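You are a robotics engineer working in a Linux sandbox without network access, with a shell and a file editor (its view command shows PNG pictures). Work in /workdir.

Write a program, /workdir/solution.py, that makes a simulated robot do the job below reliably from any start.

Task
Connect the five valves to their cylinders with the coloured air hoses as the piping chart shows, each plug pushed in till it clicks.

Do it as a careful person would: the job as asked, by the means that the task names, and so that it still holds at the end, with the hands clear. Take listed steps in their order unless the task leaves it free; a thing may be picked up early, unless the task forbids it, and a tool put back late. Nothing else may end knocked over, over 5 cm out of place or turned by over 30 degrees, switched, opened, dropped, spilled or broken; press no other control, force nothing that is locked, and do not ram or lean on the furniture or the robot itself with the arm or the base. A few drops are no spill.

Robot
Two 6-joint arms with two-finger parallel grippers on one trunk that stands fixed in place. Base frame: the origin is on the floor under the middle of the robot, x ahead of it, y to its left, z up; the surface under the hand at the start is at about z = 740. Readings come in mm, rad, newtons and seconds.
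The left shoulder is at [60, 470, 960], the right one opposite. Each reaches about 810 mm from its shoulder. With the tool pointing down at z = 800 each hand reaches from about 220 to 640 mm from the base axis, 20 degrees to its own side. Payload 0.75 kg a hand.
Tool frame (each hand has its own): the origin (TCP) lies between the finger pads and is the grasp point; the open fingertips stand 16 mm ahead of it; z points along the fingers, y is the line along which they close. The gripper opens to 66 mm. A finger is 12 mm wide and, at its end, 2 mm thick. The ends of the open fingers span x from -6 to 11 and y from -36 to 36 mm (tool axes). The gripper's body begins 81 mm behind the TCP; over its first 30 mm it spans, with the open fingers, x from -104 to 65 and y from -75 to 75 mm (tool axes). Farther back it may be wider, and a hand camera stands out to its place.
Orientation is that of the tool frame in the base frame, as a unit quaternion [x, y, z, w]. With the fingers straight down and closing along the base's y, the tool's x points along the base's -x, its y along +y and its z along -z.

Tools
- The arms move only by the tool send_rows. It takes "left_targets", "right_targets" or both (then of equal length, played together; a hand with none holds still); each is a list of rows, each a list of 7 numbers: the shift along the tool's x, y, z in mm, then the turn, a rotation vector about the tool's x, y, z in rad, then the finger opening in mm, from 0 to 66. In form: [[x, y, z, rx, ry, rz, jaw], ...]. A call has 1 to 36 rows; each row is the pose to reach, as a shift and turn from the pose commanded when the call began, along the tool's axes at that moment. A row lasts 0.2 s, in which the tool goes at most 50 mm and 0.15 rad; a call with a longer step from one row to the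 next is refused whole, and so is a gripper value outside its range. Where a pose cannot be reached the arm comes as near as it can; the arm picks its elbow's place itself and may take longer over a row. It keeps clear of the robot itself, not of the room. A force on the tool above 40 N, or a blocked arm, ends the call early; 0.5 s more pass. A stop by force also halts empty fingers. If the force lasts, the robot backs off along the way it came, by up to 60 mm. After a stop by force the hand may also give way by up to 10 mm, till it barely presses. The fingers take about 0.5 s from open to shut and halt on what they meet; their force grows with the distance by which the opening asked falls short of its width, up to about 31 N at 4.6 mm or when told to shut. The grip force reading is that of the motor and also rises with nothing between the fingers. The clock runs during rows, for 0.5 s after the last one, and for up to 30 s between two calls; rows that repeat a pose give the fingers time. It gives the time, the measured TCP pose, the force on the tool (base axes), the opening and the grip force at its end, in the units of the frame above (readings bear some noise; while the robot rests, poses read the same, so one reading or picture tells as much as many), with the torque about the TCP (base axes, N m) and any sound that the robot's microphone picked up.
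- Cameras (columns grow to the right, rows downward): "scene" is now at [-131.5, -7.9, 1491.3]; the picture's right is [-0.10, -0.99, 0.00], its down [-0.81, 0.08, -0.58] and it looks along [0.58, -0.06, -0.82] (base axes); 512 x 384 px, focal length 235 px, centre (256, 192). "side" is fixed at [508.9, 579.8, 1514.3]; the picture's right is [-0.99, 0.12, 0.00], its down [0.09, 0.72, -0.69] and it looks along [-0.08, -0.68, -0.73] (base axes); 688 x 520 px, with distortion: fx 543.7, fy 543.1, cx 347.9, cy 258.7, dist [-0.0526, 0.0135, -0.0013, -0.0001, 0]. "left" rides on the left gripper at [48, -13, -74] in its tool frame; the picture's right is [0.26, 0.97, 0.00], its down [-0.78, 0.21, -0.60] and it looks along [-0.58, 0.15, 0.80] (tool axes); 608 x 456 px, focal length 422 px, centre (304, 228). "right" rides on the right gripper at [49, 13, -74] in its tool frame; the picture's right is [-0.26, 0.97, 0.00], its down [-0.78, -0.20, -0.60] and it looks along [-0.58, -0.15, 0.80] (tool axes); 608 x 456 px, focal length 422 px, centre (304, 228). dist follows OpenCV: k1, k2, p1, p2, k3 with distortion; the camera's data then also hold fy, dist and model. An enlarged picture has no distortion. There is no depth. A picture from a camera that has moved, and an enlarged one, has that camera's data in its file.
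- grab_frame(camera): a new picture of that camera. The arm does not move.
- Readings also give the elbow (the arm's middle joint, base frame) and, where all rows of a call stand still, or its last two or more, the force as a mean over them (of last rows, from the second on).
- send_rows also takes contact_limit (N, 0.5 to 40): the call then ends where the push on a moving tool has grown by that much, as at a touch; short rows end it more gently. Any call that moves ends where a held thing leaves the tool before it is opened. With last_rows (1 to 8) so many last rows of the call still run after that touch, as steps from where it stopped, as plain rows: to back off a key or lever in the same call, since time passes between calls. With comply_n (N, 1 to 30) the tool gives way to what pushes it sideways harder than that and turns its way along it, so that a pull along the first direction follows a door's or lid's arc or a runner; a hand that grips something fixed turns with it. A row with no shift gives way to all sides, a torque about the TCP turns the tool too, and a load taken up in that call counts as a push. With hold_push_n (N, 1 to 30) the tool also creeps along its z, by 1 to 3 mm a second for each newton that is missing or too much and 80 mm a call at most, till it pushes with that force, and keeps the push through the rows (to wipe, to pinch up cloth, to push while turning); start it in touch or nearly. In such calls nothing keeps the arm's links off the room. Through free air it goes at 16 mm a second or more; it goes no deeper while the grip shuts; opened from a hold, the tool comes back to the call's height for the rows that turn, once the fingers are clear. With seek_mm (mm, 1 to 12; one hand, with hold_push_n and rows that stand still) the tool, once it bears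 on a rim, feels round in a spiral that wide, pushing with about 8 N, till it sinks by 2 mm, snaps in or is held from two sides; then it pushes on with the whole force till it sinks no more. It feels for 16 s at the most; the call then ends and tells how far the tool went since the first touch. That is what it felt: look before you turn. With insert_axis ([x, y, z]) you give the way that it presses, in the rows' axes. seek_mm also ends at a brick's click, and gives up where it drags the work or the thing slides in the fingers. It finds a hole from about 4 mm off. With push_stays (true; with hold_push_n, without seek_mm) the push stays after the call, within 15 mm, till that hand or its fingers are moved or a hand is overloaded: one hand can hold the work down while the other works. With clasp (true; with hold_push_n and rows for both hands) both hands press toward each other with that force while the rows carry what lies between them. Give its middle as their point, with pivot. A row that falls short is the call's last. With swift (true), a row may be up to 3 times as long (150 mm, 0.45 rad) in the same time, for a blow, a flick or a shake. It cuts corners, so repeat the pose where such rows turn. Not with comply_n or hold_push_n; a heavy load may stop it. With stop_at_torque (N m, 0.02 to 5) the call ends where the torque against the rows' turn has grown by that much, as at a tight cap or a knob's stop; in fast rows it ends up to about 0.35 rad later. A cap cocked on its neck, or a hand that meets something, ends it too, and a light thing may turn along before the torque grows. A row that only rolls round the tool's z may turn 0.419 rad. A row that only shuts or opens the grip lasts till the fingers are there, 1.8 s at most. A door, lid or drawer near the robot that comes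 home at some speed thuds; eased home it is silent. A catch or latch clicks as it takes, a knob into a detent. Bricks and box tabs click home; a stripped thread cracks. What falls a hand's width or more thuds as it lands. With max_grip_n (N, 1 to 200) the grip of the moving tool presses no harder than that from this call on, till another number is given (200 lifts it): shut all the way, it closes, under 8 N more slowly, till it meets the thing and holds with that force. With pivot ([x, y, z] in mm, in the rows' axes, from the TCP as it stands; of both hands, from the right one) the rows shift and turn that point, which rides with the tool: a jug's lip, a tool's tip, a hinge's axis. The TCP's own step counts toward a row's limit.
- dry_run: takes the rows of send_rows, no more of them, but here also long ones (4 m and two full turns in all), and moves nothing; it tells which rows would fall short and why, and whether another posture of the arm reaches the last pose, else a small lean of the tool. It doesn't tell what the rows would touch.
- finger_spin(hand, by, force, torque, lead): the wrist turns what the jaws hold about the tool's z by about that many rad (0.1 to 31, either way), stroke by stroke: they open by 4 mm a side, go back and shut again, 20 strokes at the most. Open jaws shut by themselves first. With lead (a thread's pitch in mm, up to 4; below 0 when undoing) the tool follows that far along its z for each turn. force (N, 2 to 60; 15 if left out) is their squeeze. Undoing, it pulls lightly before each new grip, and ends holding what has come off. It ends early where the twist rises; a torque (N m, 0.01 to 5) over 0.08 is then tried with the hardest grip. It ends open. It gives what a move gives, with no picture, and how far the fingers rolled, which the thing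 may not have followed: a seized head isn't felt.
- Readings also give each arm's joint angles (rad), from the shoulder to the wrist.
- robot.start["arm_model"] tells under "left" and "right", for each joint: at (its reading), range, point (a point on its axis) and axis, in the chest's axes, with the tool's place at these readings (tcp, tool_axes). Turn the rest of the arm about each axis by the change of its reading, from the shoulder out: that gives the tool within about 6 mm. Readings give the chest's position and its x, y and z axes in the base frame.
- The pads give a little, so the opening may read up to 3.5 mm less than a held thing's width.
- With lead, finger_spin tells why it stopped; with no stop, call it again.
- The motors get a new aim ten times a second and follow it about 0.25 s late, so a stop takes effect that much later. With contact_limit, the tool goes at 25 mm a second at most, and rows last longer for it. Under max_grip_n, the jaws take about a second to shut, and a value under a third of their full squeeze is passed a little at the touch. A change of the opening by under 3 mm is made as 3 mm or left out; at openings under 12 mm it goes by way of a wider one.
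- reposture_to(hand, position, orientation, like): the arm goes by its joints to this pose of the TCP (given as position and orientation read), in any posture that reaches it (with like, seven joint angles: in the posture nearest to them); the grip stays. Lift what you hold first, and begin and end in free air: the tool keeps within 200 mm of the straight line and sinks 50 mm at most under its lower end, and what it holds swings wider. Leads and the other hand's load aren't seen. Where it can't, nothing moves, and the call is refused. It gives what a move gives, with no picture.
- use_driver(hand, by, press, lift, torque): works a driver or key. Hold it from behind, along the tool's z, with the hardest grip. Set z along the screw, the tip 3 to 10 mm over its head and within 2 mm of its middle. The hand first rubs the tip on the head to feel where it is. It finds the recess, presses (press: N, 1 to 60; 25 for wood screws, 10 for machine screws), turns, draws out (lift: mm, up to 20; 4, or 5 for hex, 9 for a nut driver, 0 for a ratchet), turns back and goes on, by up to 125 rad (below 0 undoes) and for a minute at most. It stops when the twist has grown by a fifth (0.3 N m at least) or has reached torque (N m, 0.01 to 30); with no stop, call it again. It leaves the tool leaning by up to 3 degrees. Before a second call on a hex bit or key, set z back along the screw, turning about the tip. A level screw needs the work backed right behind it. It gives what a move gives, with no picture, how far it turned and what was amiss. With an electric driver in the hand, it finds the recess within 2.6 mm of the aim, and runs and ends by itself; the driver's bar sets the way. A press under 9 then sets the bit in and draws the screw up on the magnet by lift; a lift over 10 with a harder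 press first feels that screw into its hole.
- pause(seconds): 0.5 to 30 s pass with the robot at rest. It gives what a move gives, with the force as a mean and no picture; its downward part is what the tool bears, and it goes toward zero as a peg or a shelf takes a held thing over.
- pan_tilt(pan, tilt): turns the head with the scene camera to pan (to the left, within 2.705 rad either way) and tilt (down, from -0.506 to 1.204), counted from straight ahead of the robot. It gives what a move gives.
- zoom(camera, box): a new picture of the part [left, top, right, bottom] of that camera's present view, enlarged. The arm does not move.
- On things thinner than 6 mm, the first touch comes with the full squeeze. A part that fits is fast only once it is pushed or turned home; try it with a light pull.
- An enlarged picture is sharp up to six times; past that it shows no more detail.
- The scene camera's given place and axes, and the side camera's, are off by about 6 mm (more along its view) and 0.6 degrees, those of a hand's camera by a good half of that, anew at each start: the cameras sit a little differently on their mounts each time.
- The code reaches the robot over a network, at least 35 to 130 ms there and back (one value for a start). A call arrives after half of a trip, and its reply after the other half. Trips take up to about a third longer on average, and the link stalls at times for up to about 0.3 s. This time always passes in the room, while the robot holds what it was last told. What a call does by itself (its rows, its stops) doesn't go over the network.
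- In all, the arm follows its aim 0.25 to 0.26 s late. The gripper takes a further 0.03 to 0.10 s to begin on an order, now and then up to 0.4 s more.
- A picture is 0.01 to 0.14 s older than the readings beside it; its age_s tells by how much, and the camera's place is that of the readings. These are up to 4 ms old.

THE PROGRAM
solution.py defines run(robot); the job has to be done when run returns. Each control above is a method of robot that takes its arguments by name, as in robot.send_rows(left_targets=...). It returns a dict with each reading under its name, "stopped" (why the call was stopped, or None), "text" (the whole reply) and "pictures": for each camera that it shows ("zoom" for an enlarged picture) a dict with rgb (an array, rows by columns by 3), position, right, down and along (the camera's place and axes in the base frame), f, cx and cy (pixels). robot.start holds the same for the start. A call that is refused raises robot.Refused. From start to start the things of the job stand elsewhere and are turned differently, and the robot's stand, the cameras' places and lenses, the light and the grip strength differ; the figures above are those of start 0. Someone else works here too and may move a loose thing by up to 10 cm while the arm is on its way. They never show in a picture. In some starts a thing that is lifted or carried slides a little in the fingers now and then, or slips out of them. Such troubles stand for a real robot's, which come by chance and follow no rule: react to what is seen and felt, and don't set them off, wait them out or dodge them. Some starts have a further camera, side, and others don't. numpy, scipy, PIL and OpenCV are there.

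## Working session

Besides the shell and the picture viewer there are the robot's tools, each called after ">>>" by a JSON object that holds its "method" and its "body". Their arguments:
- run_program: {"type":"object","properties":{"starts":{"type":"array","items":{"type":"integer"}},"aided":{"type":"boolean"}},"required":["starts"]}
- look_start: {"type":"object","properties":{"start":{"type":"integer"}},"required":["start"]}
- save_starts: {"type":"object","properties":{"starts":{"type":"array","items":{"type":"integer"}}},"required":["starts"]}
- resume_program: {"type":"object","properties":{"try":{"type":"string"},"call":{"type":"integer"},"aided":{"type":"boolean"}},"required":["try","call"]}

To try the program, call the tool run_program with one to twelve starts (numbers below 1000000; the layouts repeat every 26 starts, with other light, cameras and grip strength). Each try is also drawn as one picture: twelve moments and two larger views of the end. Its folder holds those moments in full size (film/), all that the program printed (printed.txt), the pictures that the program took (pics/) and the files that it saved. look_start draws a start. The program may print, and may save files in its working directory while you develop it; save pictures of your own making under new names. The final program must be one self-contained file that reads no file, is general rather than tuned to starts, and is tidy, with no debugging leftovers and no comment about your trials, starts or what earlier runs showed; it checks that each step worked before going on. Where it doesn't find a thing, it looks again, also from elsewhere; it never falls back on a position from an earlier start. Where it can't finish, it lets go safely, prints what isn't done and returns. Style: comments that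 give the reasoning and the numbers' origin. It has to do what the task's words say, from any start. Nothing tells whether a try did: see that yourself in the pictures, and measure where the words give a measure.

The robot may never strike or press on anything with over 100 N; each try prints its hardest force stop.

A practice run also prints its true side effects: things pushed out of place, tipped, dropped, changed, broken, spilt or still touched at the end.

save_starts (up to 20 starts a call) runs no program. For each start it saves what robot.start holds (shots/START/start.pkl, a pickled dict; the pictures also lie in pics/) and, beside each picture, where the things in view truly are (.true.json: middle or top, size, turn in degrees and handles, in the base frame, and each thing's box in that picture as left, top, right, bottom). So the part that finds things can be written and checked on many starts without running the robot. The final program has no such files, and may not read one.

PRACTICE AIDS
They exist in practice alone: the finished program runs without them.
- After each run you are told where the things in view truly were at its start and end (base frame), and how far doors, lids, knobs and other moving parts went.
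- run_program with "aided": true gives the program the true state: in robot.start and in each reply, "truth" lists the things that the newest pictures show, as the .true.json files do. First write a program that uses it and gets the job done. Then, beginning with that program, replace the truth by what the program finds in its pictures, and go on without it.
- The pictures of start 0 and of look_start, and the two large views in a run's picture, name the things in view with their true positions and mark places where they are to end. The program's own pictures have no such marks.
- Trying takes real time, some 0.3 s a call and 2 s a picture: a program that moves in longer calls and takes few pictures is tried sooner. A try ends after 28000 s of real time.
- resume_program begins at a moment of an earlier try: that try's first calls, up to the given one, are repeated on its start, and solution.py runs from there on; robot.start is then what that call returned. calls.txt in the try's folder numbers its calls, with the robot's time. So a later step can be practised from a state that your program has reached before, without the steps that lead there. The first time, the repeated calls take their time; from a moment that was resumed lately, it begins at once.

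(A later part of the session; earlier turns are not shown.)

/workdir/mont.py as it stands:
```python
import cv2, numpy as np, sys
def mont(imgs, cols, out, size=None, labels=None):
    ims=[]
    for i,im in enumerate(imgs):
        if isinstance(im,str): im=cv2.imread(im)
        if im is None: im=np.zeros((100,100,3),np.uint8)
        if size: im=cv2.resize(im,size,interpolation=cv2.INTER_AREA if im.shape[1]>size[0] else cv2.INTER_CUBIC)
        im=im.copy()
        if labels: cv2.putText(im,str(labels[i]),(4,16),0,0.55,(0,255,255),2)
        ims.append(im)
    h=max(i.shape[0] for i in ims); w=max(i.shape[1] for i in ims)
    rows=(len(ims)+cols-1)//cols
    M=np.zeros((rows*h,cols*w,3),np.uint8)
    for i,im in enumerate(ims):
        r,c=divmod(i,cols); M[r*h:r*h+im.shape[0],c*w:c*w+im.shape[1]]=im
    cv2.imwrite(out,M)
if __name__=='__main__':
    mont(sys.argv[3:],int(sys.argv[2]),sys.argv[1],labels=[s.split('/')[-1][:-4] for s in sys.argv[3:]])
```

```bash
cd /workdir && for s in 0 3 8 11; do echo "== $s"; grep -E "TAKE|LAY|PRINT|NONE|STOP" runs/022_start$s/dev.txt | grep -v "PRINT.*stopped" | cut -c1-125 | head -60; done
```

```text
== 0
[31 56s] TAKE left yellow LANE 2 [-33.1 164.2 -31.3] yaw 89 pitch 0.0 lean 0 roll 36 back  crowd 0.00
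[41 72s] LAY [-115.   244.2  -31.3] yaw 89 pitch 0.0
[49 82s] TAKE left yellow LANE 2 [-118.4  244.9  -31.3] yaw 98 pitch 0.0 lean 40 roll -12   crowd 0.00
[88 135s] TAKE right yellow VALVE C [ -33.  -170.3  -31.3] yaw -47 pitch 0.0 lean 40 roll 0   crowd 0.00
[129 186s] TAKE right green LANE 4 [ -62.1 -226.1  -31.3] yaw -81 pitch 0.0 lean 40 roll 12   crowd 0.00
[220 292s] TAKE right green VALVE E [-94.  137.1 -31.3] yaw 72 pitch 0.0 lean 40 roll 0   crowd 0.00
[259 344s] TAKE left red LANE 1 [-145.8  106.9  -31.3] yaw 97 pitch 0.0 lean 0 roll 0   crowd 0.00
[269 361s] LAY [-145.   226.9  -31.3] yaw 97 pitch 0.0
[277 373s] TAKE left red LANE 1 [-147.8  225.9  -31.3] yaw 98 pitch 0.0 lean 40 roll -12   crowd 0.00
[319 428s] TAKE left red VALVE A [-160.8 -120.   -31.3] yaw -86 pitch 0.0 lean 40 roll 0   crowd 0.00
[331 451s] STOPPED stopped in row 27 (left hand): the force on the tool passed its limit at 40 N (the readings are from after
[333 453s] LAY [-120.    -6.1  -31.3] yaw -29 pitch 0.0
[341 462s] TAKE left red VALVE A [-185.1   42.8  -31.3] yaw -67 pitch 0.0 lean 0 roll 0  BARE crowd 0.00
[351 477s] LAY [-175.   122.8  -31.3] yaw -67 pitch 0.0
[359 486s] TAKE left red VALVE A [-207.4  -25.4  -31.3] yaw -68 pitch 0.0 lean 40 roll -24   crowd 0.58
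[399 539s] TAKE right black LIFT [-131.7 -344.1  -31.3] yaw -64 pitch 0.0 lean 40 roll 0   crowd 0.00
[441 592s] TAKE right black VALVE D [-218.9   50.7  -31.3] yaw 92 pitch 0.0 lean 40 roll 0   crowd 0.65
[482 649s] TAKE right blue LANE 3 [-245.5 -177.3  -31.3] yaw -93 pitch 0.0 lean 40 roll 0   crowd 0.00
[522 701s] TAKE right blue VALVE B [-248.6  161.9  -31.3] yaw 99 pitch 0.0 lean 40 roll 0   crowd 0.00
== 3
[31 51s] TAKE left yellow LANE 2 [-34.8 308.5 -31.3] yaw 86 pitch 0.0 lean 20 roll 0 back  crowd 0.00
[41 66s] LAY [-115.   308.5  -31.3] yaw 86 pitch 0.0
[49 77s] TAKE left yellow LANE 2 [-93.1 314.4 -31.3] yaw 92 pitch 0.0 lean 40 roll -12   crowd 0.00
[90 131s] TAKE right yellow VALVE C [-78.2 -18.1 -31.3] yaw -47 pitch 0.0 lean 15 roll 0  BARE crowd 0.00
[100 146s] LAY [-115.    21.9  -31.3] yaw -47 pitch 0.0
[108 156s] TAKE right yellow VALVE C [-36.6 -99.8 -31.3] yaw -51 pitch 0.0 lean 40 roll 0   crowd 0.00
[147 203s] TAKE right green LANE 4 [-116.6 -262.3  -31.3] yaw -77 pitch 0.0 lean 40 roll 0   crowd 0.00
[155 216s] STOPPED stopped in row 2 (right hand): the force on the tool passed its limit at 40 N (the readings are from after
[162 225s] TAKE right green LANE 4 [-119.2 -264.   -31.3] yaw -84 pitch 0.0 lean 40 roll 0   crowd 0.00
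[286 364s] STOPPED stopped in row 3 (right hand): the force on the tool passed its limit at 40 N (the readings are from after
[312 391s] STOPPED stopped in row 3 (right hand): the force on the tool passed its limit at 41 N (the readings are from after
[337 417s] STOPPED stopped in row 3 (right hand): the force on the tool passed its limit at 40 N (the readings are from after
[363 444s] STOPPED stopped in row 3 (right hand): the force on the tool passed its limit at 40 N (the readings are from after
[391 473s] STOPPED stopped in row 2 (right hand): the force on the tool passed its limit at 40 N (the readings are from after
[418 502s] STOPPED stopped in row 3 (right hand): the force on the tool passed its limit at 42 N (the readings are from after
[423 507s] PRINT Setback with the green hose for LANE 4: the plug does not go in
[425 510s] LAY [-120.  -229.1  -31.3] yaw 0 pitch 0.0
[433 522s] TAKE right green LANE 4 [-136.9 -256.6  -31.3] yaw -42 pitch 0.0 lean 20 roll 0   crowd 0.16
[443 538s] LAY [-145.  -336.6  -31.3] yaw -42 pitch 0.0
[451 547s] TAKE right green LANE 4 [-152.8 -342.5  -31.3] yaw -52 pitch 0.0 lean 40 roll 0   crowd 0.00
[491 596s] TAKE right green VALVE E [-132.3  118.8  -31.3] yaw 78 pitch 0.0 lean 40 roll 0   crowd 0.75
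[533 651s] TAKE right red VALVE A [-225.9 -237.1  -31.3] yaw -95 pitch 0.0 lean 40 roll 0   crowd 0.74
[566 694s] STOPPED stopped in row 3 (right hand): the arm was blocked; the commanded pose is now the measured one
[615 743s] TAKE left red LANE 1 [-122.7  406.8  -31.3] yaw 59 pitch 0.0 lean 40 roll 24   crowd 0.00
[655 792s] TAKE right black LIFT [ -62.6 -269.4  -31.3] yaw -42 pitch 0.0 lean 40 roll 0   crowd 0.00
[698 842s] TAKE right black VALVE D [-223.1   47.3  -31.3] yaw 98 pitch 0.0 lean 40 roll 0   crowd 0.01
[738 895s] TAKE right blue LANE 3 [-280.2 -357.2  -31.3] yaw -107 pitch 0.0 lean 40 roll -12   crowd 0.00
[779 950s] TAKE right blue VALVE B [-275.   149.   -31.3] yaw 105 pitch 0.0 lean 40 roll 0   crowd 0.00
[788 965s] STOPPED stopped in row 1 (right hand): the force on the tool passed its limit at 40 N (the readings are from after
[795 974s] TAKE right blue VALVE B [-275.   149.4  -31.3] yaw 107 pitch 0.0 lean 40 roll 0   crowd 0.00
== 8
[31 49s] TAKE left yellow LANE 2 [-24.6 213.  -31.3] yaw 87 pitch 0.0 lean 0 roll 36 back  crowd 0.00
[41 64s] LAY [-115.   213.   -31.3] yaw 87 pitch 0.0
[49 75s] TAKE left yellow LANE 2 [-114.5  213.2  -31.3] yaw 88 pitch 0.0 lean 40 roll 0   crowd 0.00
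[90 129s] TAKE right yellow VALVE C [ -45.5 -161.1  -31.3] yaw -45 pitch 0.0 lean 40 roll 0   crowd 0.47
[131 178s] TAKE left red LANE 1 [-117.9   82.1  -31.3] yaw 102 pitch 0.0 lean 0 roll 0   crowd 0.00
[141 194s] LAY [-175.   202.1  -31.3] yaw 102 pitch 0.0
[149 207s] TAKE left red LANE 1 [-182.   204.4  -31.3] yaw 115 pitch 0.0 lean 40 roll 12   crowd 0.00
[151 214s]  spot NONE
[193 264s] TAKE left red VALVE A [ -99.  -119.2  -31.3] yaw -67 pitch 0.0 lean 40 roll 0   crowd 0.05
[251 332s] TAKE right green LANE 4 [-170.7 -281.8  -31.3] yaw -110 pitch 0.0 lean 40 roll 0   crowd 0.00
[291 385s] TAKE right green VALVE E [-153.9  134.6  -31.3] yaw 89 pitch 0.0 lean 40 roll 0   crowd 0.00
[305 411s] PRINT Setback with the green hose for VALVE E: the plug does not show in the fingers
[307 414s] LAY [-120.   -74.5  -31.3] yaw 1 pitch 0.0
[315 423s] TAKE right green VALVE E [-168.5   -6.5  -31.3] yaw 49 pitch 0.0 lean 0 roll 0  BARE crowd 0.00
[325 436s] LAY [-115.   -46.5  -31.3] yaw 49 pitch 0.0
[333 446s] TAKE right green VALVE E [-96.3  23.8 -31.3] yaw 78 pitch 0.0 lean 40 roll 0   crowd 0.60
[335 452s]  spot NONE
[337 454s]  spot NONE
[337 454s] PRINT Setback with the green hose for VALVE E: it is not where it was
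[344 463s] TAKE right green VALVE E [-115.   -12.   -31.3] yaw 28 pitch 0.0 lean 0 roll 0  BARE crowd 0.00
[354 476s] LAY [-175.   -92.   -31.3] yaw 28 pitch 0.0
[355 477s] STOPPED stopped in row 8 (right hand): the force on the tool passed its limit at 43 N (the readings are from after
[357 480s] LAY [-121.   -61.3  -31.3] yaw 28 pitch 0.0
[362 491s] STOPPED stopped in row 4 (right hand): the force on the tool passed its limit at 49 N (the readings are from after
[367 494s] TAKE right green VALVE E [-194.6   48.1  -31.3] yaw 146 pitch 0.0 lean 20 roll 0   crowd 0.00
[377 511s] LAY [-175.   -71.9  -31.3] yaw 96 pitch 0.0
[385 524s] TAKE right green VALVE E [-218.1  -45.7  -31.3] yaw 129 pitch 0.0 lean 40 roll 0   crowd 0.05
[443 597s] TAKE right black LIFT [ -43.9 -404.1  -31.3] yaw -59 pitch 0.0 lean 40 roll 0   crowd 0.00
[484 646s] TAKE right black VALVE D [-157.6   50.   -31.3] yaw 87 pitch 0.0 lean 40 roll 0   crowd 0.00
[496 671s] STOPPED stopped in row 24 (right hand): the force on the tool passed its limit at 40 N (the readings are from afte
[498 674s] LAY [-143.8 -101.2  -31.3] yaw 57 pitch 0.0
[499 676s] STOPPED stopped in row 8 (right hand): the force on the tool passed its limit at 40 N (the readings are from after
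[505 682s] TAKE right black VALVE D [-165.7  -39.8  -31.3] yaw 76 pitch 0.0 lean 0 roll 0  BARE crowd 0.00
[517 695s] LAY [-115.   -79.8  -31.3] yaw 76 pitch 0.0
[525 704s] TAKE right black VALVE D [-179.6 -156.9  -31.3] yaw 81 pitch 0.0 lean 0 roll 0  BARE crowd 0.03
[535 717s] LAY [-145.  -236.9  -31.3] yaw 81 pitch 0.0
[543 726s] TAKE right black VALVE D [-110.7   -6.7  -31.3] yaw 66 pitch 0.0 lean 40 roll 12   crowd 0.00
[584 780s] TAKE right blue VALVE B [-237.4  164.2  -31.3] yaw 82 pitch 0.0 lean 40 roll 24   crowd 0.00
[624 832s] TAKE right blue LANE 3 [-240.9 -181.6  -31.3] yaw -114 pitch 0.0 lean 15 roll 0  BARE crowd 0.00
[634 847s] LAY [-175.  -141.6  -31.3] yaw -114 pitch 0.0
[642 859s] TAKE right blue LANE 3 [-211.7 -279.5  -31.3] yaw -82 pitch 0.0 lean 40 roll -12   crowd 0.00
== 11
[31 53s] TAKE right yellow VALVE C [-111.5 -320.3  -31.3] yaw -110 pitch 0.0 lean 40 roll 12   crowd 0.19
[89 127s] TAKE left yellow LANE 2 [-47.1 318.6 -31.3] yaw 50 pitch 0.0 lean 40 roll 0   crowd 0.00
[129 177s] TAKE right red VALVE A [ -65.1 -388.8  -31.3] yaw -76 pitch 0.0 lean 40 roll 0   crowd 0.00
[198 256s] STOPPED stopped in row 3 (right hand): the arm was blocked; the commanded pose is now the measured one
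[258 318s] STOPPED stopped in row 3 (right hand): the arm was blocked; the commanded pose is now the measured one
[266 327s] TAKE left red LANE 1 [-167.1  410.5  -31.3] yaw 69 pitch 0.0 lean 40 roll 24   crowd 0.00
[307 381s] TAKE right green LANE 4 [-133.1 -295.9  -31.3] yaw -81 pitch 0.0 lean 40 roll 0   crowd 0.00
[348 434s] TAKE right green VALVE E [-211.1  112.8  -31.3] yaw 96 pitch 0.0 lean 40 roll 0   crowd 0.55
[393 496s] TAKE right black LIFT [-216.8 -201.3  -31.3] yaw -86 pitch 0.0 lean 40 roll 0   crowd 0.00
[487 610s] TAKE right black VALVE D [-224.4   34.   -31.3] yaw 93 pitch 0.0 lean 40 roll 0   crowd 0.51
[528 666s] TAKE right blue LANE 3 [-250.2 -408.4  -31.3] yaw -86 pitch 0.0 lean 40 roll -12   crowd 0.00
[569 719s] TAKE right blue VALVE B [-258.2 -169.1  -31.3] yaw 174 pitch 0.0 lean 15 roll 0  BARE crowd 0.00
[579 735s] LAY [-205.  -169.1  -31.3] yaw 99 pitch 0.0
[584 746s] STOPPED stopped in row 8 (right hand): the force on the tool passed its limit at 40 N (the readings are from after
[585 748s] STOPPED stopped in row 4 (right hand): the force on the tool passed its limit at 45 N (the readings are from after
[589 750s] TAKE right blue LANE 3 [ -35.6 -347.1  -31.3] yaw 44 pitch 0.0 lean 40 roll -12   crowd 0.00
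[591 756s] PRINT Setback with the blue hose for LANE 3: it lies awkwardly
[598 766s] TAKE right blue LANE 3 [ -29.  -354.9  -31.3] yaw 33 pitch 0.0 lean 40 roll 0   crowd 0.00
[632 815s] STOPPED stopped in row 3 (right hand): the force on the tool passed its limit at 40 N (the readings are from after
[665 851s] TAKE right blue VALVE B [-261.3 -163.3  -31.3] yaw 161 pitch 0.0 lean 15 roll 0  BARE crowd 0.00
[677 868s] LAY [-175.  -163.3  -31.3] yaw 111 pitch 0.0
[685 880s] TAKE right blue VALVE B [-261.4 -156.5  -31.3] yaw 158 pitch 0.0 lean 15 roll 0  BARE crowd 0.00
[697 898s] LAY [-175.  -156.5  -31.3] yaw 108 pitch 0.0
[705 909s] TAKE right blue VALVE B [-265.1 -150.9  -31.3] yaw 157 pitch 0.0 lean 15 roll 0  BARE crowd 0.00
[717 926s] LAY [-175.  -190.9  -31.3] yaw 107 pitch 0.0
[725 938s] TAKE right blue VALVE B [-261.9 -172.3  -31.3] yaw 162 pitch 0.0 lean 15 roll 0  BARE crowd 0.00
[737 956s] LAY [-175.  -252.3  -31.3] yaw 112 pitch 0.0
[745 968s] TAKE right blue VALVE B [-258.9 -222.1  -31.3] yaw 173 pitch 0.0 lean 15 roll 0  BARE crowd 0.00
[757 985s] LAY [-145.  -222.1  -31.3] yaw 98 pitch 0.0
[765 998s] TAKE right blue VALVE B [-276.7   35.   -31.3] yaw 104 pitch 0.0 lean 40 roll 12   crowd 0.00
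```

```bash
cd /workdir && awk '/^\[540 /,/^\[610 /' runs/022_start10/dev.txt | cut -c1-170 | grep -vE "search share" | awk 'NR<6 || NR>22' | head -70; R=runs/022_start10; ls $R/d05[4-9]* $R/d060*; ls $R/d*survey.jpg | tail -1
```

```text
[540 726s] TAKE right blue VALVE B [-273.7  151.1  -31.3] yaw 106 pitch 0.0 lean 40 roll 0   crowd 0.00
[542 733s]  spot [-273.2  151.5  -33.6] yaw 105 pitch 0.7 moved [ 0.5  0.4 -2.3]
[544 735s]  spot [-272.9  149.6  -32.6] yaw 106 pitch 0.2 moved [ 0.3 -1.9  1. ]
[550 743s]  took gap 13.2 held [5.4 0.  9.3] lean 40.0 skew -0.0
[550 743s] PLUG blue VALVE B 8.0
[568 768s]      tip [0.5 1.1 0.3] dir -0.7 -0.0 f  F [ -6.4 -10.5   1.3] lag [ -1 -26   2  -5 -14   2]
[569 769s]      tip [-4.9 -0.6 -5.7] dir -0.9 -0.1 f  F [ 9.4 14.8 -5.4] lag [ -1 -46   0   1 -10  -6]
[570 770s]      tip [-15.4   0.5  -7.3] dir -0.8 -0.1 f  F [ 9.1 14.1 -5.8] lag [  0 -43   9  -9 -10   8]
[571 772s]      tip [-61.6   0.4   3.5] dir 0.3 0.4 f  F [ 6.7 12.3 -5.8] lag [  1 -30  -6   5   2  -3]
[572 772s]   align tip [-61.2   0.7   3.8] dir 0.1 0.5 held [ 5.1 -0.   9.8] lean 36.0 skew 0.1 share 0.79 rack True fix [-0.3 -0.  -0.1] [-0.  -0.1  0.1]
[573 774s]      tip [-43.7   1.3   6.5] dir 0.0 0.1 f  F [ -6.  -10.5   2.1] lag [  0   1 -16  -5   5   2]
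[574 775s]      tip [-35.2   0.7   2.5] dir -0.1 0.0 f  F [-6.1 -9.7  3.2] lag [ -2 -10 -14  -7  -1   1]
[575 776s]      tip [-23.6   1.   -0.5] dir -0.1 0.1 f  F [ -6.6 -10.8   1.9] lag [ -1 -15  -5  -8  -2   3]
[576 777s]      tip [-19.6   1.1  -0.7] dir 0.1 0.1 f  F [ -7.3 -10.7   2.5] lag [ -4 -14  -7  -8  -1   2]
[577 777s]   align tip [-19.9   1.3  -0.5] dir 0.1 0.1 held [ 5.1 -0.   9.8] lean 35.9 skew 0.1 share 0.82 rack True fix [ 0.1 -0.2 -0.2] [-0.  -0.1  0. ]
[578 778s]      tip [-10.3  -0.2  -1. ] dir 0.1 0.2 f  F [ -6.9 -10.8   2.3] lag [ -1 -18  -2  -8  -2   4]
[579 780s]      tip [-9.7  0.8 -0.2] dir 0.2 0.2 f  F [ -8.1 -10.4   2.4] lag [ -5 -14  -7  -6  -1   0]
[580 780s]   align tip [-9.6  0.7 -0.4] dir 0.2 0.3 held [ 5.1 -0.   9.8] lean 35.8 skew 0.2 share 0.76 rack True fix [-0.  -0.1  0.1] [-0.  -0.1  0. ]
[581 781s]      tip [-3.5 -0.5 -0.4] dir 0.2 0.2 f  F [ -8.5 -10.1   2.2] lag [ -3 -14  -7  -9  -2   1]
[582 782s]      tip [-2.3  0.8 -0.4] dir 0.3 0.3 f  F [-6.5 -9.6  2.4] lag [ -6 -15  -5  -7  -4   0]
[583 783s]      tip [ 0.6  0.2 -0.6] dir 0.4 0.3 f  F [-7.3 -9.5  1.6] lag [ -7 -14  -8  -6  -2   0]
[583 783s]   touch [ 0.6  0.2 -0.6]
[584 784s]      tip [2.2 0.2 0.3] dir 0.5 0.3 f 2.0 F [-7.9 -6.4  2.4] lag [-19 -11 -17 -11   6   2]
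[585 785s]      tip [2.5 0.2 0.2] dir 0.4 0.2 f 2.0 F [-10.8 -12.1   3. ] lag [-21  -9 -22 -10   6  -2]
[586 786s]      tip [4.1 0.4 0.2] dir 0.5 0.5 f 5.0 F [-15.9 -11.5   2.2] lag [-43 -20  -8 -20  -7   3]
[587 788s]      tip [4.1 0.4 0.2] dir 0.5 0.5 f 5.0 F [-12.5  -7.9   2.7] lag [-46 -15 -16 -17  -5  -3]
[588 789s]      tip [6.5 0.4 0.5] dir 0.8 0.8 f 8.0 F [-8.3  0.2 -1.2] lag [-63 -18 -18 -27   3   0]
[589 790s]      tip [7.5 0.7 0.4] dir 0.9 0.9 f 8.0 F [-18.  -11.8  -0.2] lag [-67 -17 -21 -22   0  -3]
[590 791s]      tip [8.2 0.7 0.1] dir 1.1 1.1 f 11.0 F [-15.   -2.6   0.5] lag [-89 -18 -26 -32   0  -3]
[591 793s]      tip [9.  0.8 0.4] dir 1.4 1.3 f 14.0 F [-25.  -10.9   0.6] lag [-110  -20  -27  -44   -3    3]
[592 794s] heard: snap
[592 794s]      tip [13.3  0.8  0.8] dir 1.6 2.1 f 17.0 F [-20.8  -3.7  -2.3] lag [-130  -28  -20  -43   -2    0]
[592 794s]   push True f 17.0 depth 13.3 lag0 -130
[593 794s] STOPPED stopped in row 1 (right hand): the arm was blocked; the commanded pose is now the measured one
[593 794s] PRINT Setback with the blue hose for VALVE B: stopped in row 1 (right hand): the arm was blocked; the commanded pose is now the measured one
[594 796s]      tip [13.2  0.5  0.8] dir 1.6 2.1 f  F [-4.6 -6.2 -0.8] lag [  0 -24  -8  -3  -1   0]
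[595 797s] STOPPED stopped in row 3 (right hand): the force on the tool passed its limit at 40 N (the readings are from after the stop); the commanded pose is now the mea
[601 804s] TAKE left blue VALVE B [-48.3  40.  -31.3] yaw 2 pitch 0.0 lean 15 roll 0  BARE crowd 0.00
[603 810s]  spot [-48.4  44.2 -31.3] yaw 3 pitch -0.0 moved [-0.1  4.2  0. ]
[605 811s]  spot [-48.4  44.7 -31.3] yaw 4 pitch -0.0 moved [-0.   0.4  0. ]
[610 817s] PRINT Setback with the blue hose for VALVE B: the fingers shut to 0 mm
runs/022_start10/d0540_survey.jpg
runs/022_start10/d0542_spot.jpg
runs/022_start10/d0544_spot.jpg
runs/022_start10/d0551_took.jpg
runs/022_start10/d0554_align.jpg
runs/022_start10/d0559_align.jpg
runs/022_start10/d0562_align.jpg
runs/022_start10/d0572_align.jpg
runs/022_start10/d0577_align.jpg
runs/022_start10/d0580_align.jpg
runs/022_start10/d0601_survey.jpg
runs/022_start10/d0603_spot.jpg
runs/022_start10/d0605_spot.jpg
runs/022_start10/d1116_survey.jpg
```

```bash
cd /workdir && awk '/^\[295 /,/^\[319 /' runs/022_start9/dev.txt | cut -c1-170 | grep -vE "search share" | head -40; R=runs/022_start9; python3 mont.py v/a.png 3 $R/d0251_survey.jpg $R/d0295_survey.jpg $R/d0319_survey.jpg $R/d0339_survey.jpg $R/d0357_survey.jpg $R/d0401_survey.jpg $R/d0442_survey.jpg $R/d0483_survey.jpg $R/d0306_took.jpg
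```

```text
[295 410s] TAKE right red VALVE A [-131.1 -279.   -31.3] yaw -61 pitch 0.0 lean 40 roll 0   crowd 0.60
[297 415s]  spot [-131.4 -274.4  -30.3] yaw -63 pitch -0.3 moved [-0.2  4.6  1. ]
[299 417s]  spot [-130.7 -275.9  -31.2] yaw -62 pitch -0.0 moved [ 0.7 -1.5 -0.9]
[305 424s]  took gap 13.2 held [4.6 0.  9.1] lean 40.5 skew 0.0
[305 424s] PLUG red VALVE A 24.0
[306 424s]  felt held [ 3.6 -0.  11.4] lean 40.3 skew 0.4 share 0.41
[308 431s]   align tip [ -8.7 -64.8  -6.2] dir -6.3 -5.8 held [ 3.7 -0.   9.7] lean 45.9 skew 0.3 share 0.60 rack True fix [-0.3  0.4 -0.5] [-0.  -0.1  0.1]
[309 433s] STOPPED stopped in row 3 (right hand): the arm was blocked; the commanded pose is now the measured one
[309 433s] PRINT Setback with the red hose for VALVE A: stopped in row 3 (right hand): the arm was blocked; the commanded pose is now the measured one
[310 434s]      tip [ -0.7 -65.7  -8.3] dir -7.6 -4.2 f  F [-4.1 -3.3  4.6] lag [  0 -20 -10  -5   0   4]
[311 435s]      tip [ -6.9 -73.6  -6.9] dir -7.9 -3.9 f  F [ 7.2  6.9 -2.6] lag [ 22 -29  -6   1  12  10]
[311 435s] LAY [-120.    21.3  -31.3] yaw -8 pitch 0.0
[313 439s] STOPPED stopped in row 4 (right hand): the arm was blocked; the commanded pose is now the measured one
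[319 446s] TAKE left red LANE 1 [-281.9  202.3  -31.3] yaw 143 pitch 0.0 lean 15 roll 0  BARE crowd 0.00
```

View /workdir/v/a.png

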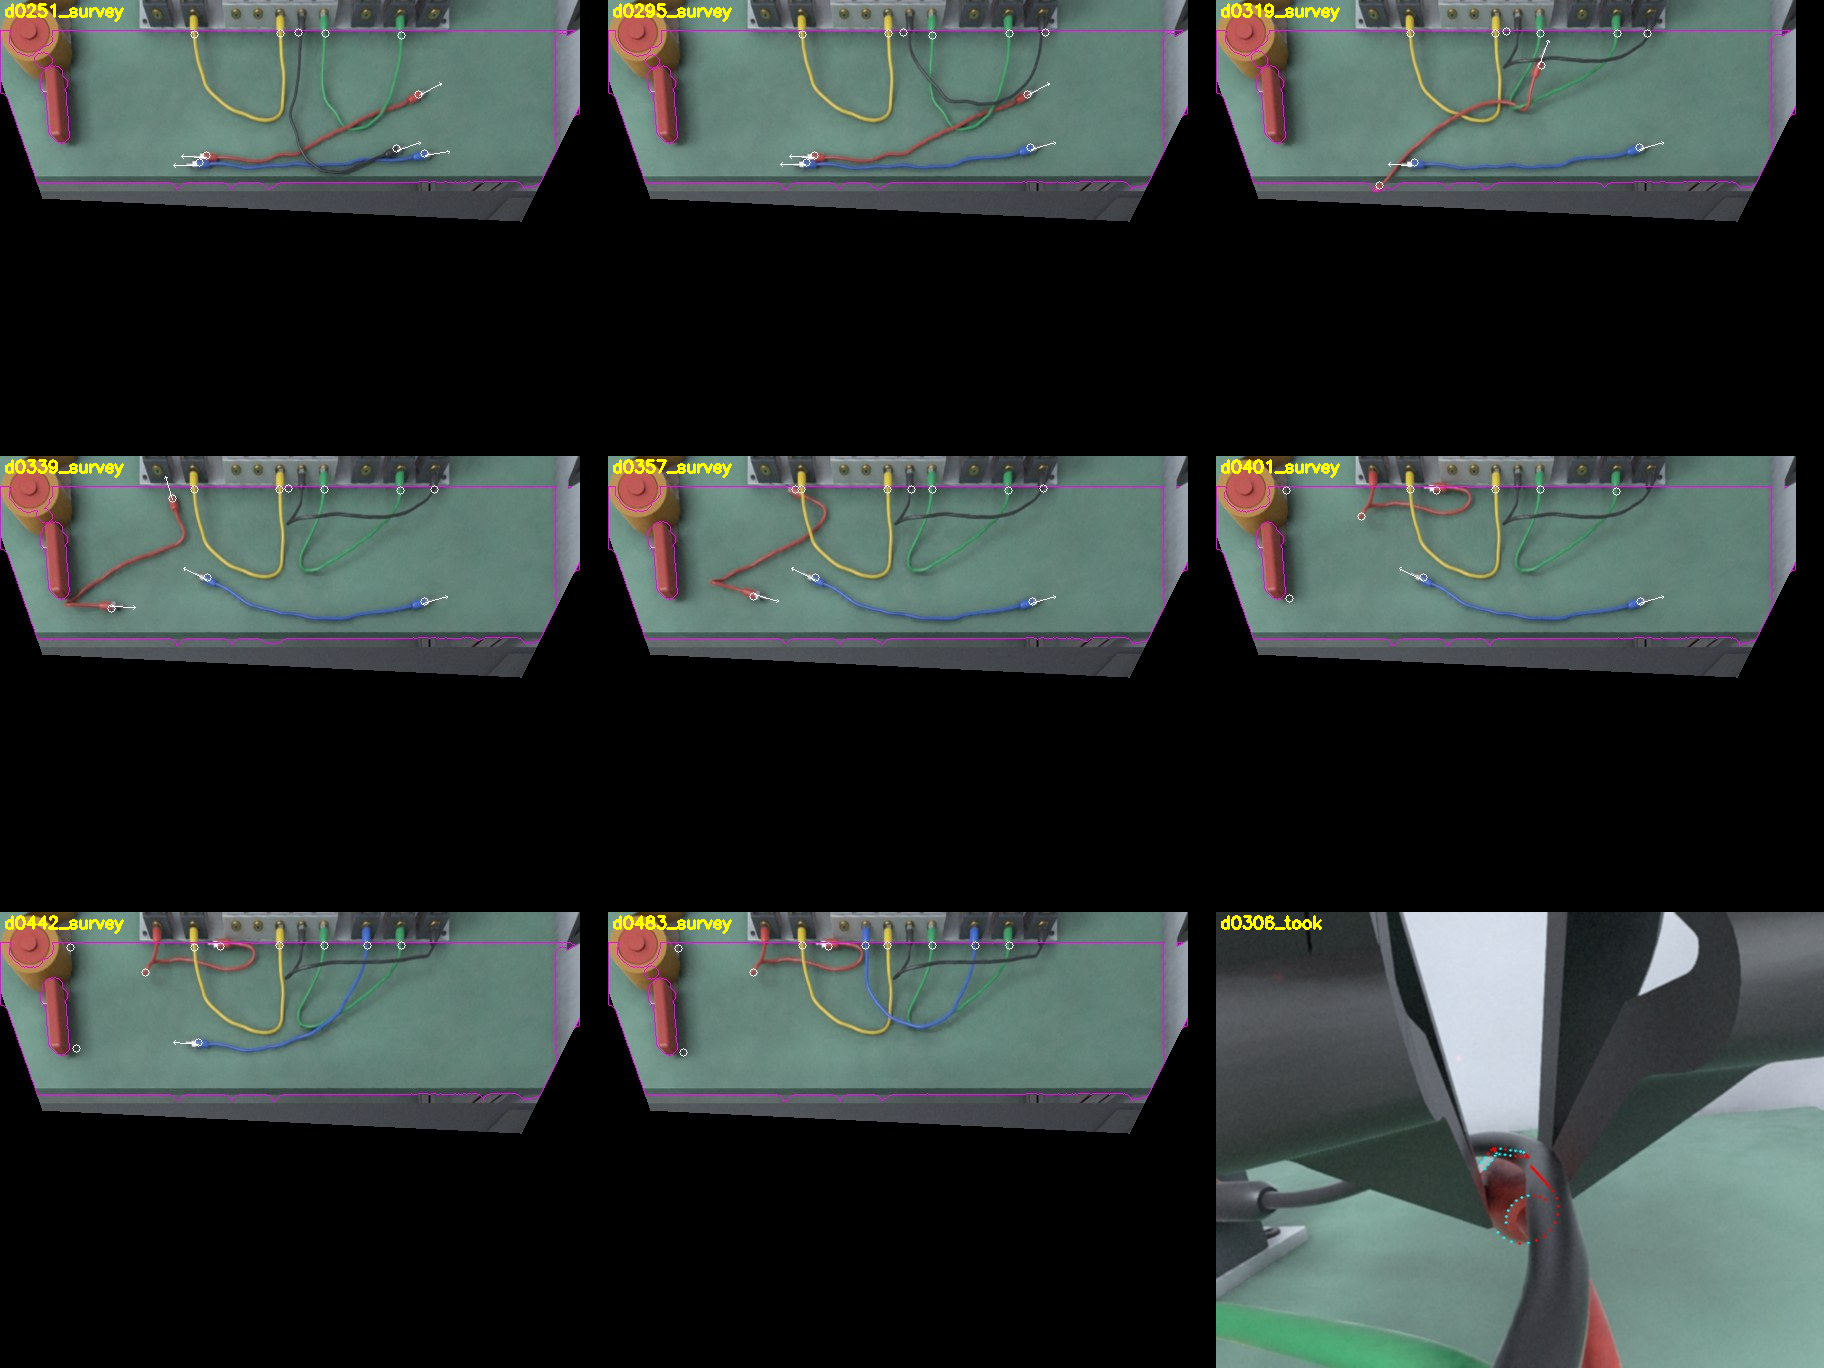

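```bash
cd /workdir && R=runs/022_start0; S=runs/022_start8; python3 mont.py v/a.png 3 $R/d0277_survey.jpg $R/d0319_survey.jpg $R/d0341_survey.jpg  $S/d0291_survey.jpg $S/d0315_survey.jpg $S/d0344_survey.jpg $S/d0367_survey.jpg $S/d0484_survey.jpg $S/d0505_survey.jpg; awk '/^\[291 /,/^\[307 /' $S/dev.txt | cut -c1-170; grep -h felt runs/022*/dev.txt | awk '{print $NF}' | sort -n | tr '\n' ' '
```

```text
[291 385s] TAKE right green VALVE E [-153.9  134.6  -31.3] yaw 89 pitch 0.0 lean 40 roll 0   crowd 0.00
[293 391s]     search share 0.86 x [ 2.2 -1.7 -0.1] [ 2.9 -1.3 -2.4]
[293 391s]  spot [-152.2  136.8  -31.4] yaw 87 pitch 1.3 moved [ 1.7  2.2 -0.1]
[295 393s]     search share 0.95 x [-0.9 -0.1  0.7] [ 2.   0.2 -0.2]
[295 393s]  spot [-152.1  135.8  -30.8] yaw 87 pitch 1.1 moved [ 0.  -0.9  0.7]
[301 400s]  took gap 14.0 held [6.6 0.  9. ] lean 40.5 skew 0.0
[301 400s] PLUG green VALVE E 0.0
[302 400s]     search share 0.82 x [-0.9 -0.   0.3] [-1.5  0.3 -0.2]
[302 400s]  felt held [ 7.  -0.   8.2] lean 40.7 skew -0.2 share 0.82
[305 411s]     search share 0.17 x [ 4.1  0.6 -2.1] [-10.5  -3.8  -0.4]
[305 411s] PRINT Setback with the green hose for VALVE E: the plug does not show in the fingers
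[307 414s] LAY [-120.   -74.5  -31.3] yaw 1 pitch 0.0
0.40 0.41 0.41 0.42 0.42 0.42 0.42 0.43 0.43 0.43 0.43 0.44 0.44 0.44 0.45 0.46 0.46 0.46 0.48 0.48 0.49 0.49 0.50 0.51 0.51 0.51 0.51 0.54 0.56 0.57 0.57 0.60 0.61 0.63 0.64 0.65 0.68 0.68 0.68 0.68 0.69 0.69 0.70 0.71 0.71 0.72 0.72 0.73 0.74 0.74 0.75 0.75 0.75 0.76 0.77 0.77 0.78 0.78 0.78 0.78 0.78 0.79 0.79 0.79 0.79 0.79 0.79 0.79 0.79 0.80 0.80 0.80 0.80 0.80 0.80 0.81 0.81 0.81 0.81 0.81 0.82 0.82 0.82 0.82 0.82 0.82 0.82 0.82 0.82 0.83 0.83 0.83 0.83 0.83 0.83 0.83 0.83 0.83 0.84 0.84 0.84 0.84 0.84 0.85 0.85 0.85 0.85 0.86 0.86 0.86 0.86 0.86 0.87 0.87 0.87 0.87 0.88 0.88 0.88 0.88 0.88 0.89 0.89 0.89 0.89 0.89 0.89 0.90 0.90 0.90 0.90 0.91 0.91 0.91 0.91 0.91 0.91 0.92 0.92 0.92 0.92 0.92 0.92 0.93 0.93 0.94 0.95 0.95 0.95 0.96 0.98 
```

View /workdir/v/a.png

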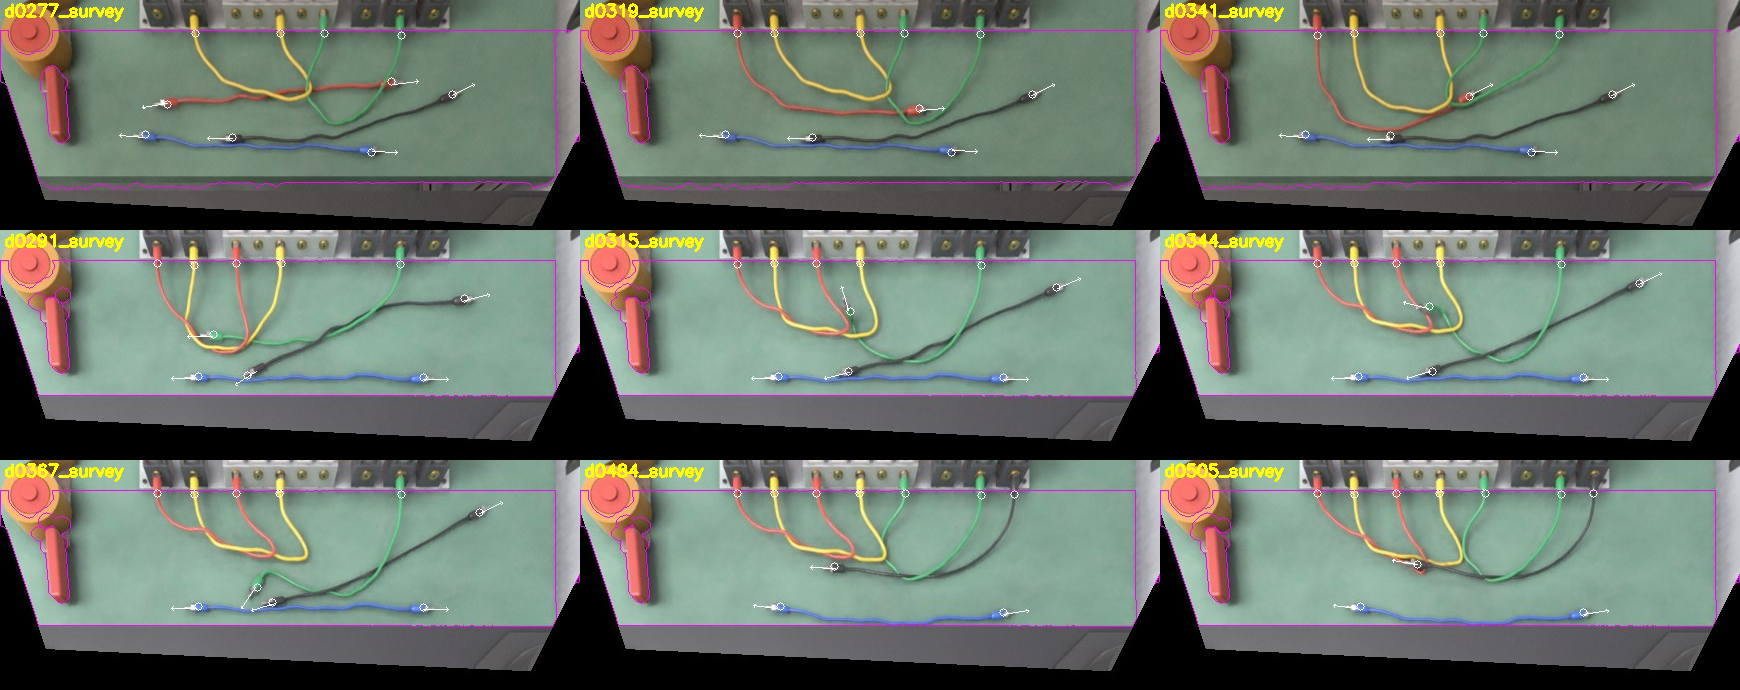

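```bash
cd /workdir && cat runs/0[12]*/dev.txt | grep STOPPED | sed -E 's/\[[0-9]+ [0-9]+s\] //; s/[0-9]+/N/g' | cut -c1-110 | sort | uniq -c; awk '/^\[162 /,/^\[315 /' runs/022_start3/dev.txt | grep -E "align|touch|push|felt|took|PLUG" | cut -c1-170 | head -44
```

```text
      1 STOPPED stopped (right hand): the force on the tool passed its limit at N N (the readings are from after the s
      1 STOPPED stopped in row N (left hand): the arm was blocked; the commanded pose is now the measured one
     39 STOPPED stopped in row N (left hand): the force on the tool passed its limit at N N (the readings are from aft
      1 STOPPED stopped in row N (left hand): the held thing left the tool; the commanded pose is now the measured one
      9 STOPPED stopped in row N (right hand): the arm was blocked; the commanded pose is now the measured one
     26 STOPPED stopped in row N (right hand): the force on the tool passed its limit at N N (the readings are from af
[172 242s]  took gap 13.2 held [10.7  0.  13.5] lean 40.7 skew -0.0
[172 242s] PLUG green LANE 4 -8.0
[173 242s]  felt held [11.7 -0.  12.2] lean 44.5 skew 0.5 share 0.45
[175 249s]   align tip [-58.8   2.    7.4] dir -0.0 0.7 held [11.7 -0.2 12.2] lean 44.5 skew 0.5 share 0.43 rack True fix [0.6 0.1 1.1] [ 0.  -0.1  0. ]
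[180 253s]   align tip [-18.    1.7  -0. ] dir 0.1 -0.6 held [11.7 -0.2 12.2] lean 44.6 skew 0.6 share 0.46 rack True fix [0.9 0.2 1.1] [-0.  -0.2  0.1]
[183 255s]   align tip [-6.8  1.6 -0.1] dir 0.2 -0.6 held [11.7 -0.1 12.2] lean 44.6 skew 0.6 share 0.44 rack True fix [0.6 0.3 1. ] [-0.  -0.2  0.1]
[186 258s]   touch [-0.7  0.1 -1.5]
[189 262s]   push False f 5.0 depth 2.0 lag0 -19
[194 267s]   align tip [-57.9  -0.9   5.5] dir -0.0 8.3 held [ 9.3 -0.2 16.3] lean 36.0 skew 0.5 share 0.51 rack True fix [0.9 0.1 1.2] [-0.  -0.2  0.1]
[199 273s]   align tip [-18.4  -0.4   2. ] dir -0.1 1.2 held [ 9.4 -0.2 16.3] lean 36.0 skew 0.4 share 0.46 rack True fix [ 0.9 -0.2  0.9] [ 0.  -0.2 -0. ]
[202 275s]   align tip [-7.2 -1.5 -0.6] dir -0.0 1.3 held [ 9.6 -0.2 16.4] lean 36.0 skew 0.4 share 0.53 rack True fix [0.6 0.2 1.1] [-0.  -0.2  0. ]
[205 278s]   touch [ 0.6 -0.7 -0.7]
[214 289s]   push False f 20.0 depth 6.8 lag0 -54
[219 294s]   align tip [-67.5  -1.6   0. ] dir -1.2 2.8 held [17.2 -0.1 15. ] lean 33.2 skew -0.7 share 0.60 rack True fix [ 0.8 -0.3  1.2] [-0.  -0.2  0. ]
[224 300s]   align tip [-18.   -0.1  -0.4] dir 0.3 -0.0 held [17.1 -0.1 15. ] lean 33.3 skew -0.7 share 0.47 rack True fix [0.8 0.3 1.1] [-0.  -0.1 -0. ]
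[227 302s]   align tip [-7.5  1.3  0.3] dir 0.4 -0.1 held [17.2 -0.1 15. ] lean 33.3 skew -0.8 share 0.49 rack True fix [0.8 0.2 1.2] [-0.  -0.2 -0. ]
[230 305s]   touch [-0.7  0.7 -1.6]
[234 310s]   push False f 11.0 depth 1.1 lag0 -33
[239 315s]   align tip [-61.   -1.8   1.8] dir -0.2 0.0 held [17.3 -0.  15.1] lean 33.3 skew -0.9 share 0.62 rack True fix [0.5 0.  1. ] [-0.1 -0.2  0. ]
[244 320s]   align tip [-19.8   0.4  -0.9] dir 0.4 0.0 held [17.2 -0.  15. ] lean 33.4 skew -1.0 share 0.51 rack True fix [0.8 0.2 1.1] [-0.1 -0.2 -0.1]
[247 322s]   align tip [-8.2 -1.6  0.1] dir 0.4 -0.1 held [17.3 -0.  15. ] lean 33.3 skew -1.1 share 0.52 rack True fix [0.7 0.3 1. ] [-0.  -0.2 -0.1]
[250 325s]   touch [ 1.3  0.9 -0. ]
[260 336s]   push False f 20.0 depth 11.9 lag0 -53
[265 342s]   align tip [-61.5   0.3  -1. ] dir 0.5 0.9 held [18.8  0.  17.1] lean 32.3 skew -0.7 share 0.49 rack True fix [0.4 0.1 1. ] [-0.  -0.2 -0.1]
[270 347s]   align tip [-18.9   0.9  -0.1] dir 0.5 -0.4 held [18.8  0.  17.1] lean 32.4 skew -0.8 share 0.48 rack True fix [0.5 0.4 1.1] [-0.  -0.2 -0. ]
[273 349s]   align tip [-7.8 -0.7  0.8] dir 0.4 -0.5 held [18.8  0.  17.1] lean 32.4 skew -0.8 share 0.48 rack True fix [0.6 0.1 1.1] [-0.  -0.2 -0. ]
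[276 352s]   touch [ 1.2  0.2 -0.1]
[291 369s]   align tip [-62.    1.1   3. ] dir 0.0 -0.0 held [18.6  0.  17.1] lean 32.3 skew -0.8 share 0.41 rack True fix [0.5 0.1 1. ] [-0.  -0.2 -0.1]
[296 374s]   align tip [-18.7  -1.4   0. ] dir 0.5 0.0 held [18.6  0.1 17.1] lean 32.3 skew -0.9 share 0.44 rack True fix [0.7 0.2 1.2] [-0.  -0.2  0. ]
[299 376s]   align tip [-8.8 -0.5 -0.2] dir 0.7 -0.1 held [18.6  0.1 17.1] lean 32.3 skew -1.0 share 0.43 rack True fix [0.6 0.4 1. ] [-0.1 -0.2 -0. ]
[302 379s]   touch [ 1.3 -0.3  0.9]
```

```bash
cd /workdir && awk '/^\[27[5-9] /,/^\[288 /' runs/022_start3/dev.txt | cut -c1-150; R=runs/022_start3; python3 mont.py v/a.png 3 $R/d0147_survey.jpg $R/d0166_spot.jpg $R/d0173_took.jpg $R/d018[0-9]_align.jpg $(ls $R/d027*_align.jpg | tail -1)  $R/d0433_survey.jpg
```

```text
[275 351s]      tip [-2.1  0.3  0.5] dir 0.7 -0.5 f  F [-6.4 -2.4  3.3] lag [ -5  -1 -14 -12   1  12]
[276 352s]      tip [ 1.2  0.2 -0.1] dir 0.5 -0.5 f  F [-7.7 -2.7  2.5] lag [ -6  -3 -12 -10   1   6]
[276 352s]   touch [ 1.2  0.2 -0.1]
[277 353s]      tip [ 5.1 -2.   1. ] dir -0.2 0.3 f 2.0 F [-6.5 -3.   4. ] lag [ -1  -2 -15 -16   9  14]
[278 355s]      tip [ 9.5 -2.2  1.3] dir -0.2 0.3 f 2.0 F [-6.9 -3.2  3.2] lag [ -2  -2 -13 -13   4  11]
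[279 356s]      tip [13.4 -2.   1.4] dir -0.2 0.3 f 2.0 F [-7.1 -3.   3. ] lag [ -3  -1 -14 -12   5  10]
[280 357s]      tip [14.5 -1.8  1.3] dir -0.2 0.1 f 2.0 F [-16.8  -5.5   9.4] lag [ -7   3 -21 -15   0  11]
[281 358s]      tip [15.2 -1.5  1.9] dir 0.1 0.3 f 5.0 F [-17.8  -4.6  10. ] lag [-18   3 -27  -5  -5  -1]
[282 359s]      tip [16.8 -0.8  3.6] dir 0.5 0.2 f 8.0 F [-20.9  -4.7  11.6] lag [-24   3 -27 -36 -10  31]
[283 360s]      tip [18.  -0.6  3.8] dir 0.3 0.3 f 8.0 F [-26.3  -5.5  13.7] lag [-25   4 -30 -28  -9  18]
[284 362s]      tip [18.5 -0.5  3.6] dir 0.2 0.3 f 8.0 F [-29.6  -5.9  13.3] lag [-27   5 -32 -23 -10  10]
[285 363s]      tip [18.7 -0.6  3.4] dir 0.1 0.2 f 11.0 F [-32.4  -5.2  14.7] lag [-35   2 -36 -30 -15   8]
[286 364s] STOPPED stopped in row 3 (right hand): the force on the tool passed its limit at 40 N (the readings are from after the stop); the commanded
[287 365s]      tip [17.9  0.2  3.6] dir 0.0 0.1 f 14.0 F [-2.2  0.8  4.1] lag [ -1 -16  -7  -1  -1   0]
[288 366s]      tip [14.  -1.   0.5] dir 0.2 0.0 f  F [ 8.3  2.6 -4.7] lag [  5 -33  -2  10   5  -8]
```

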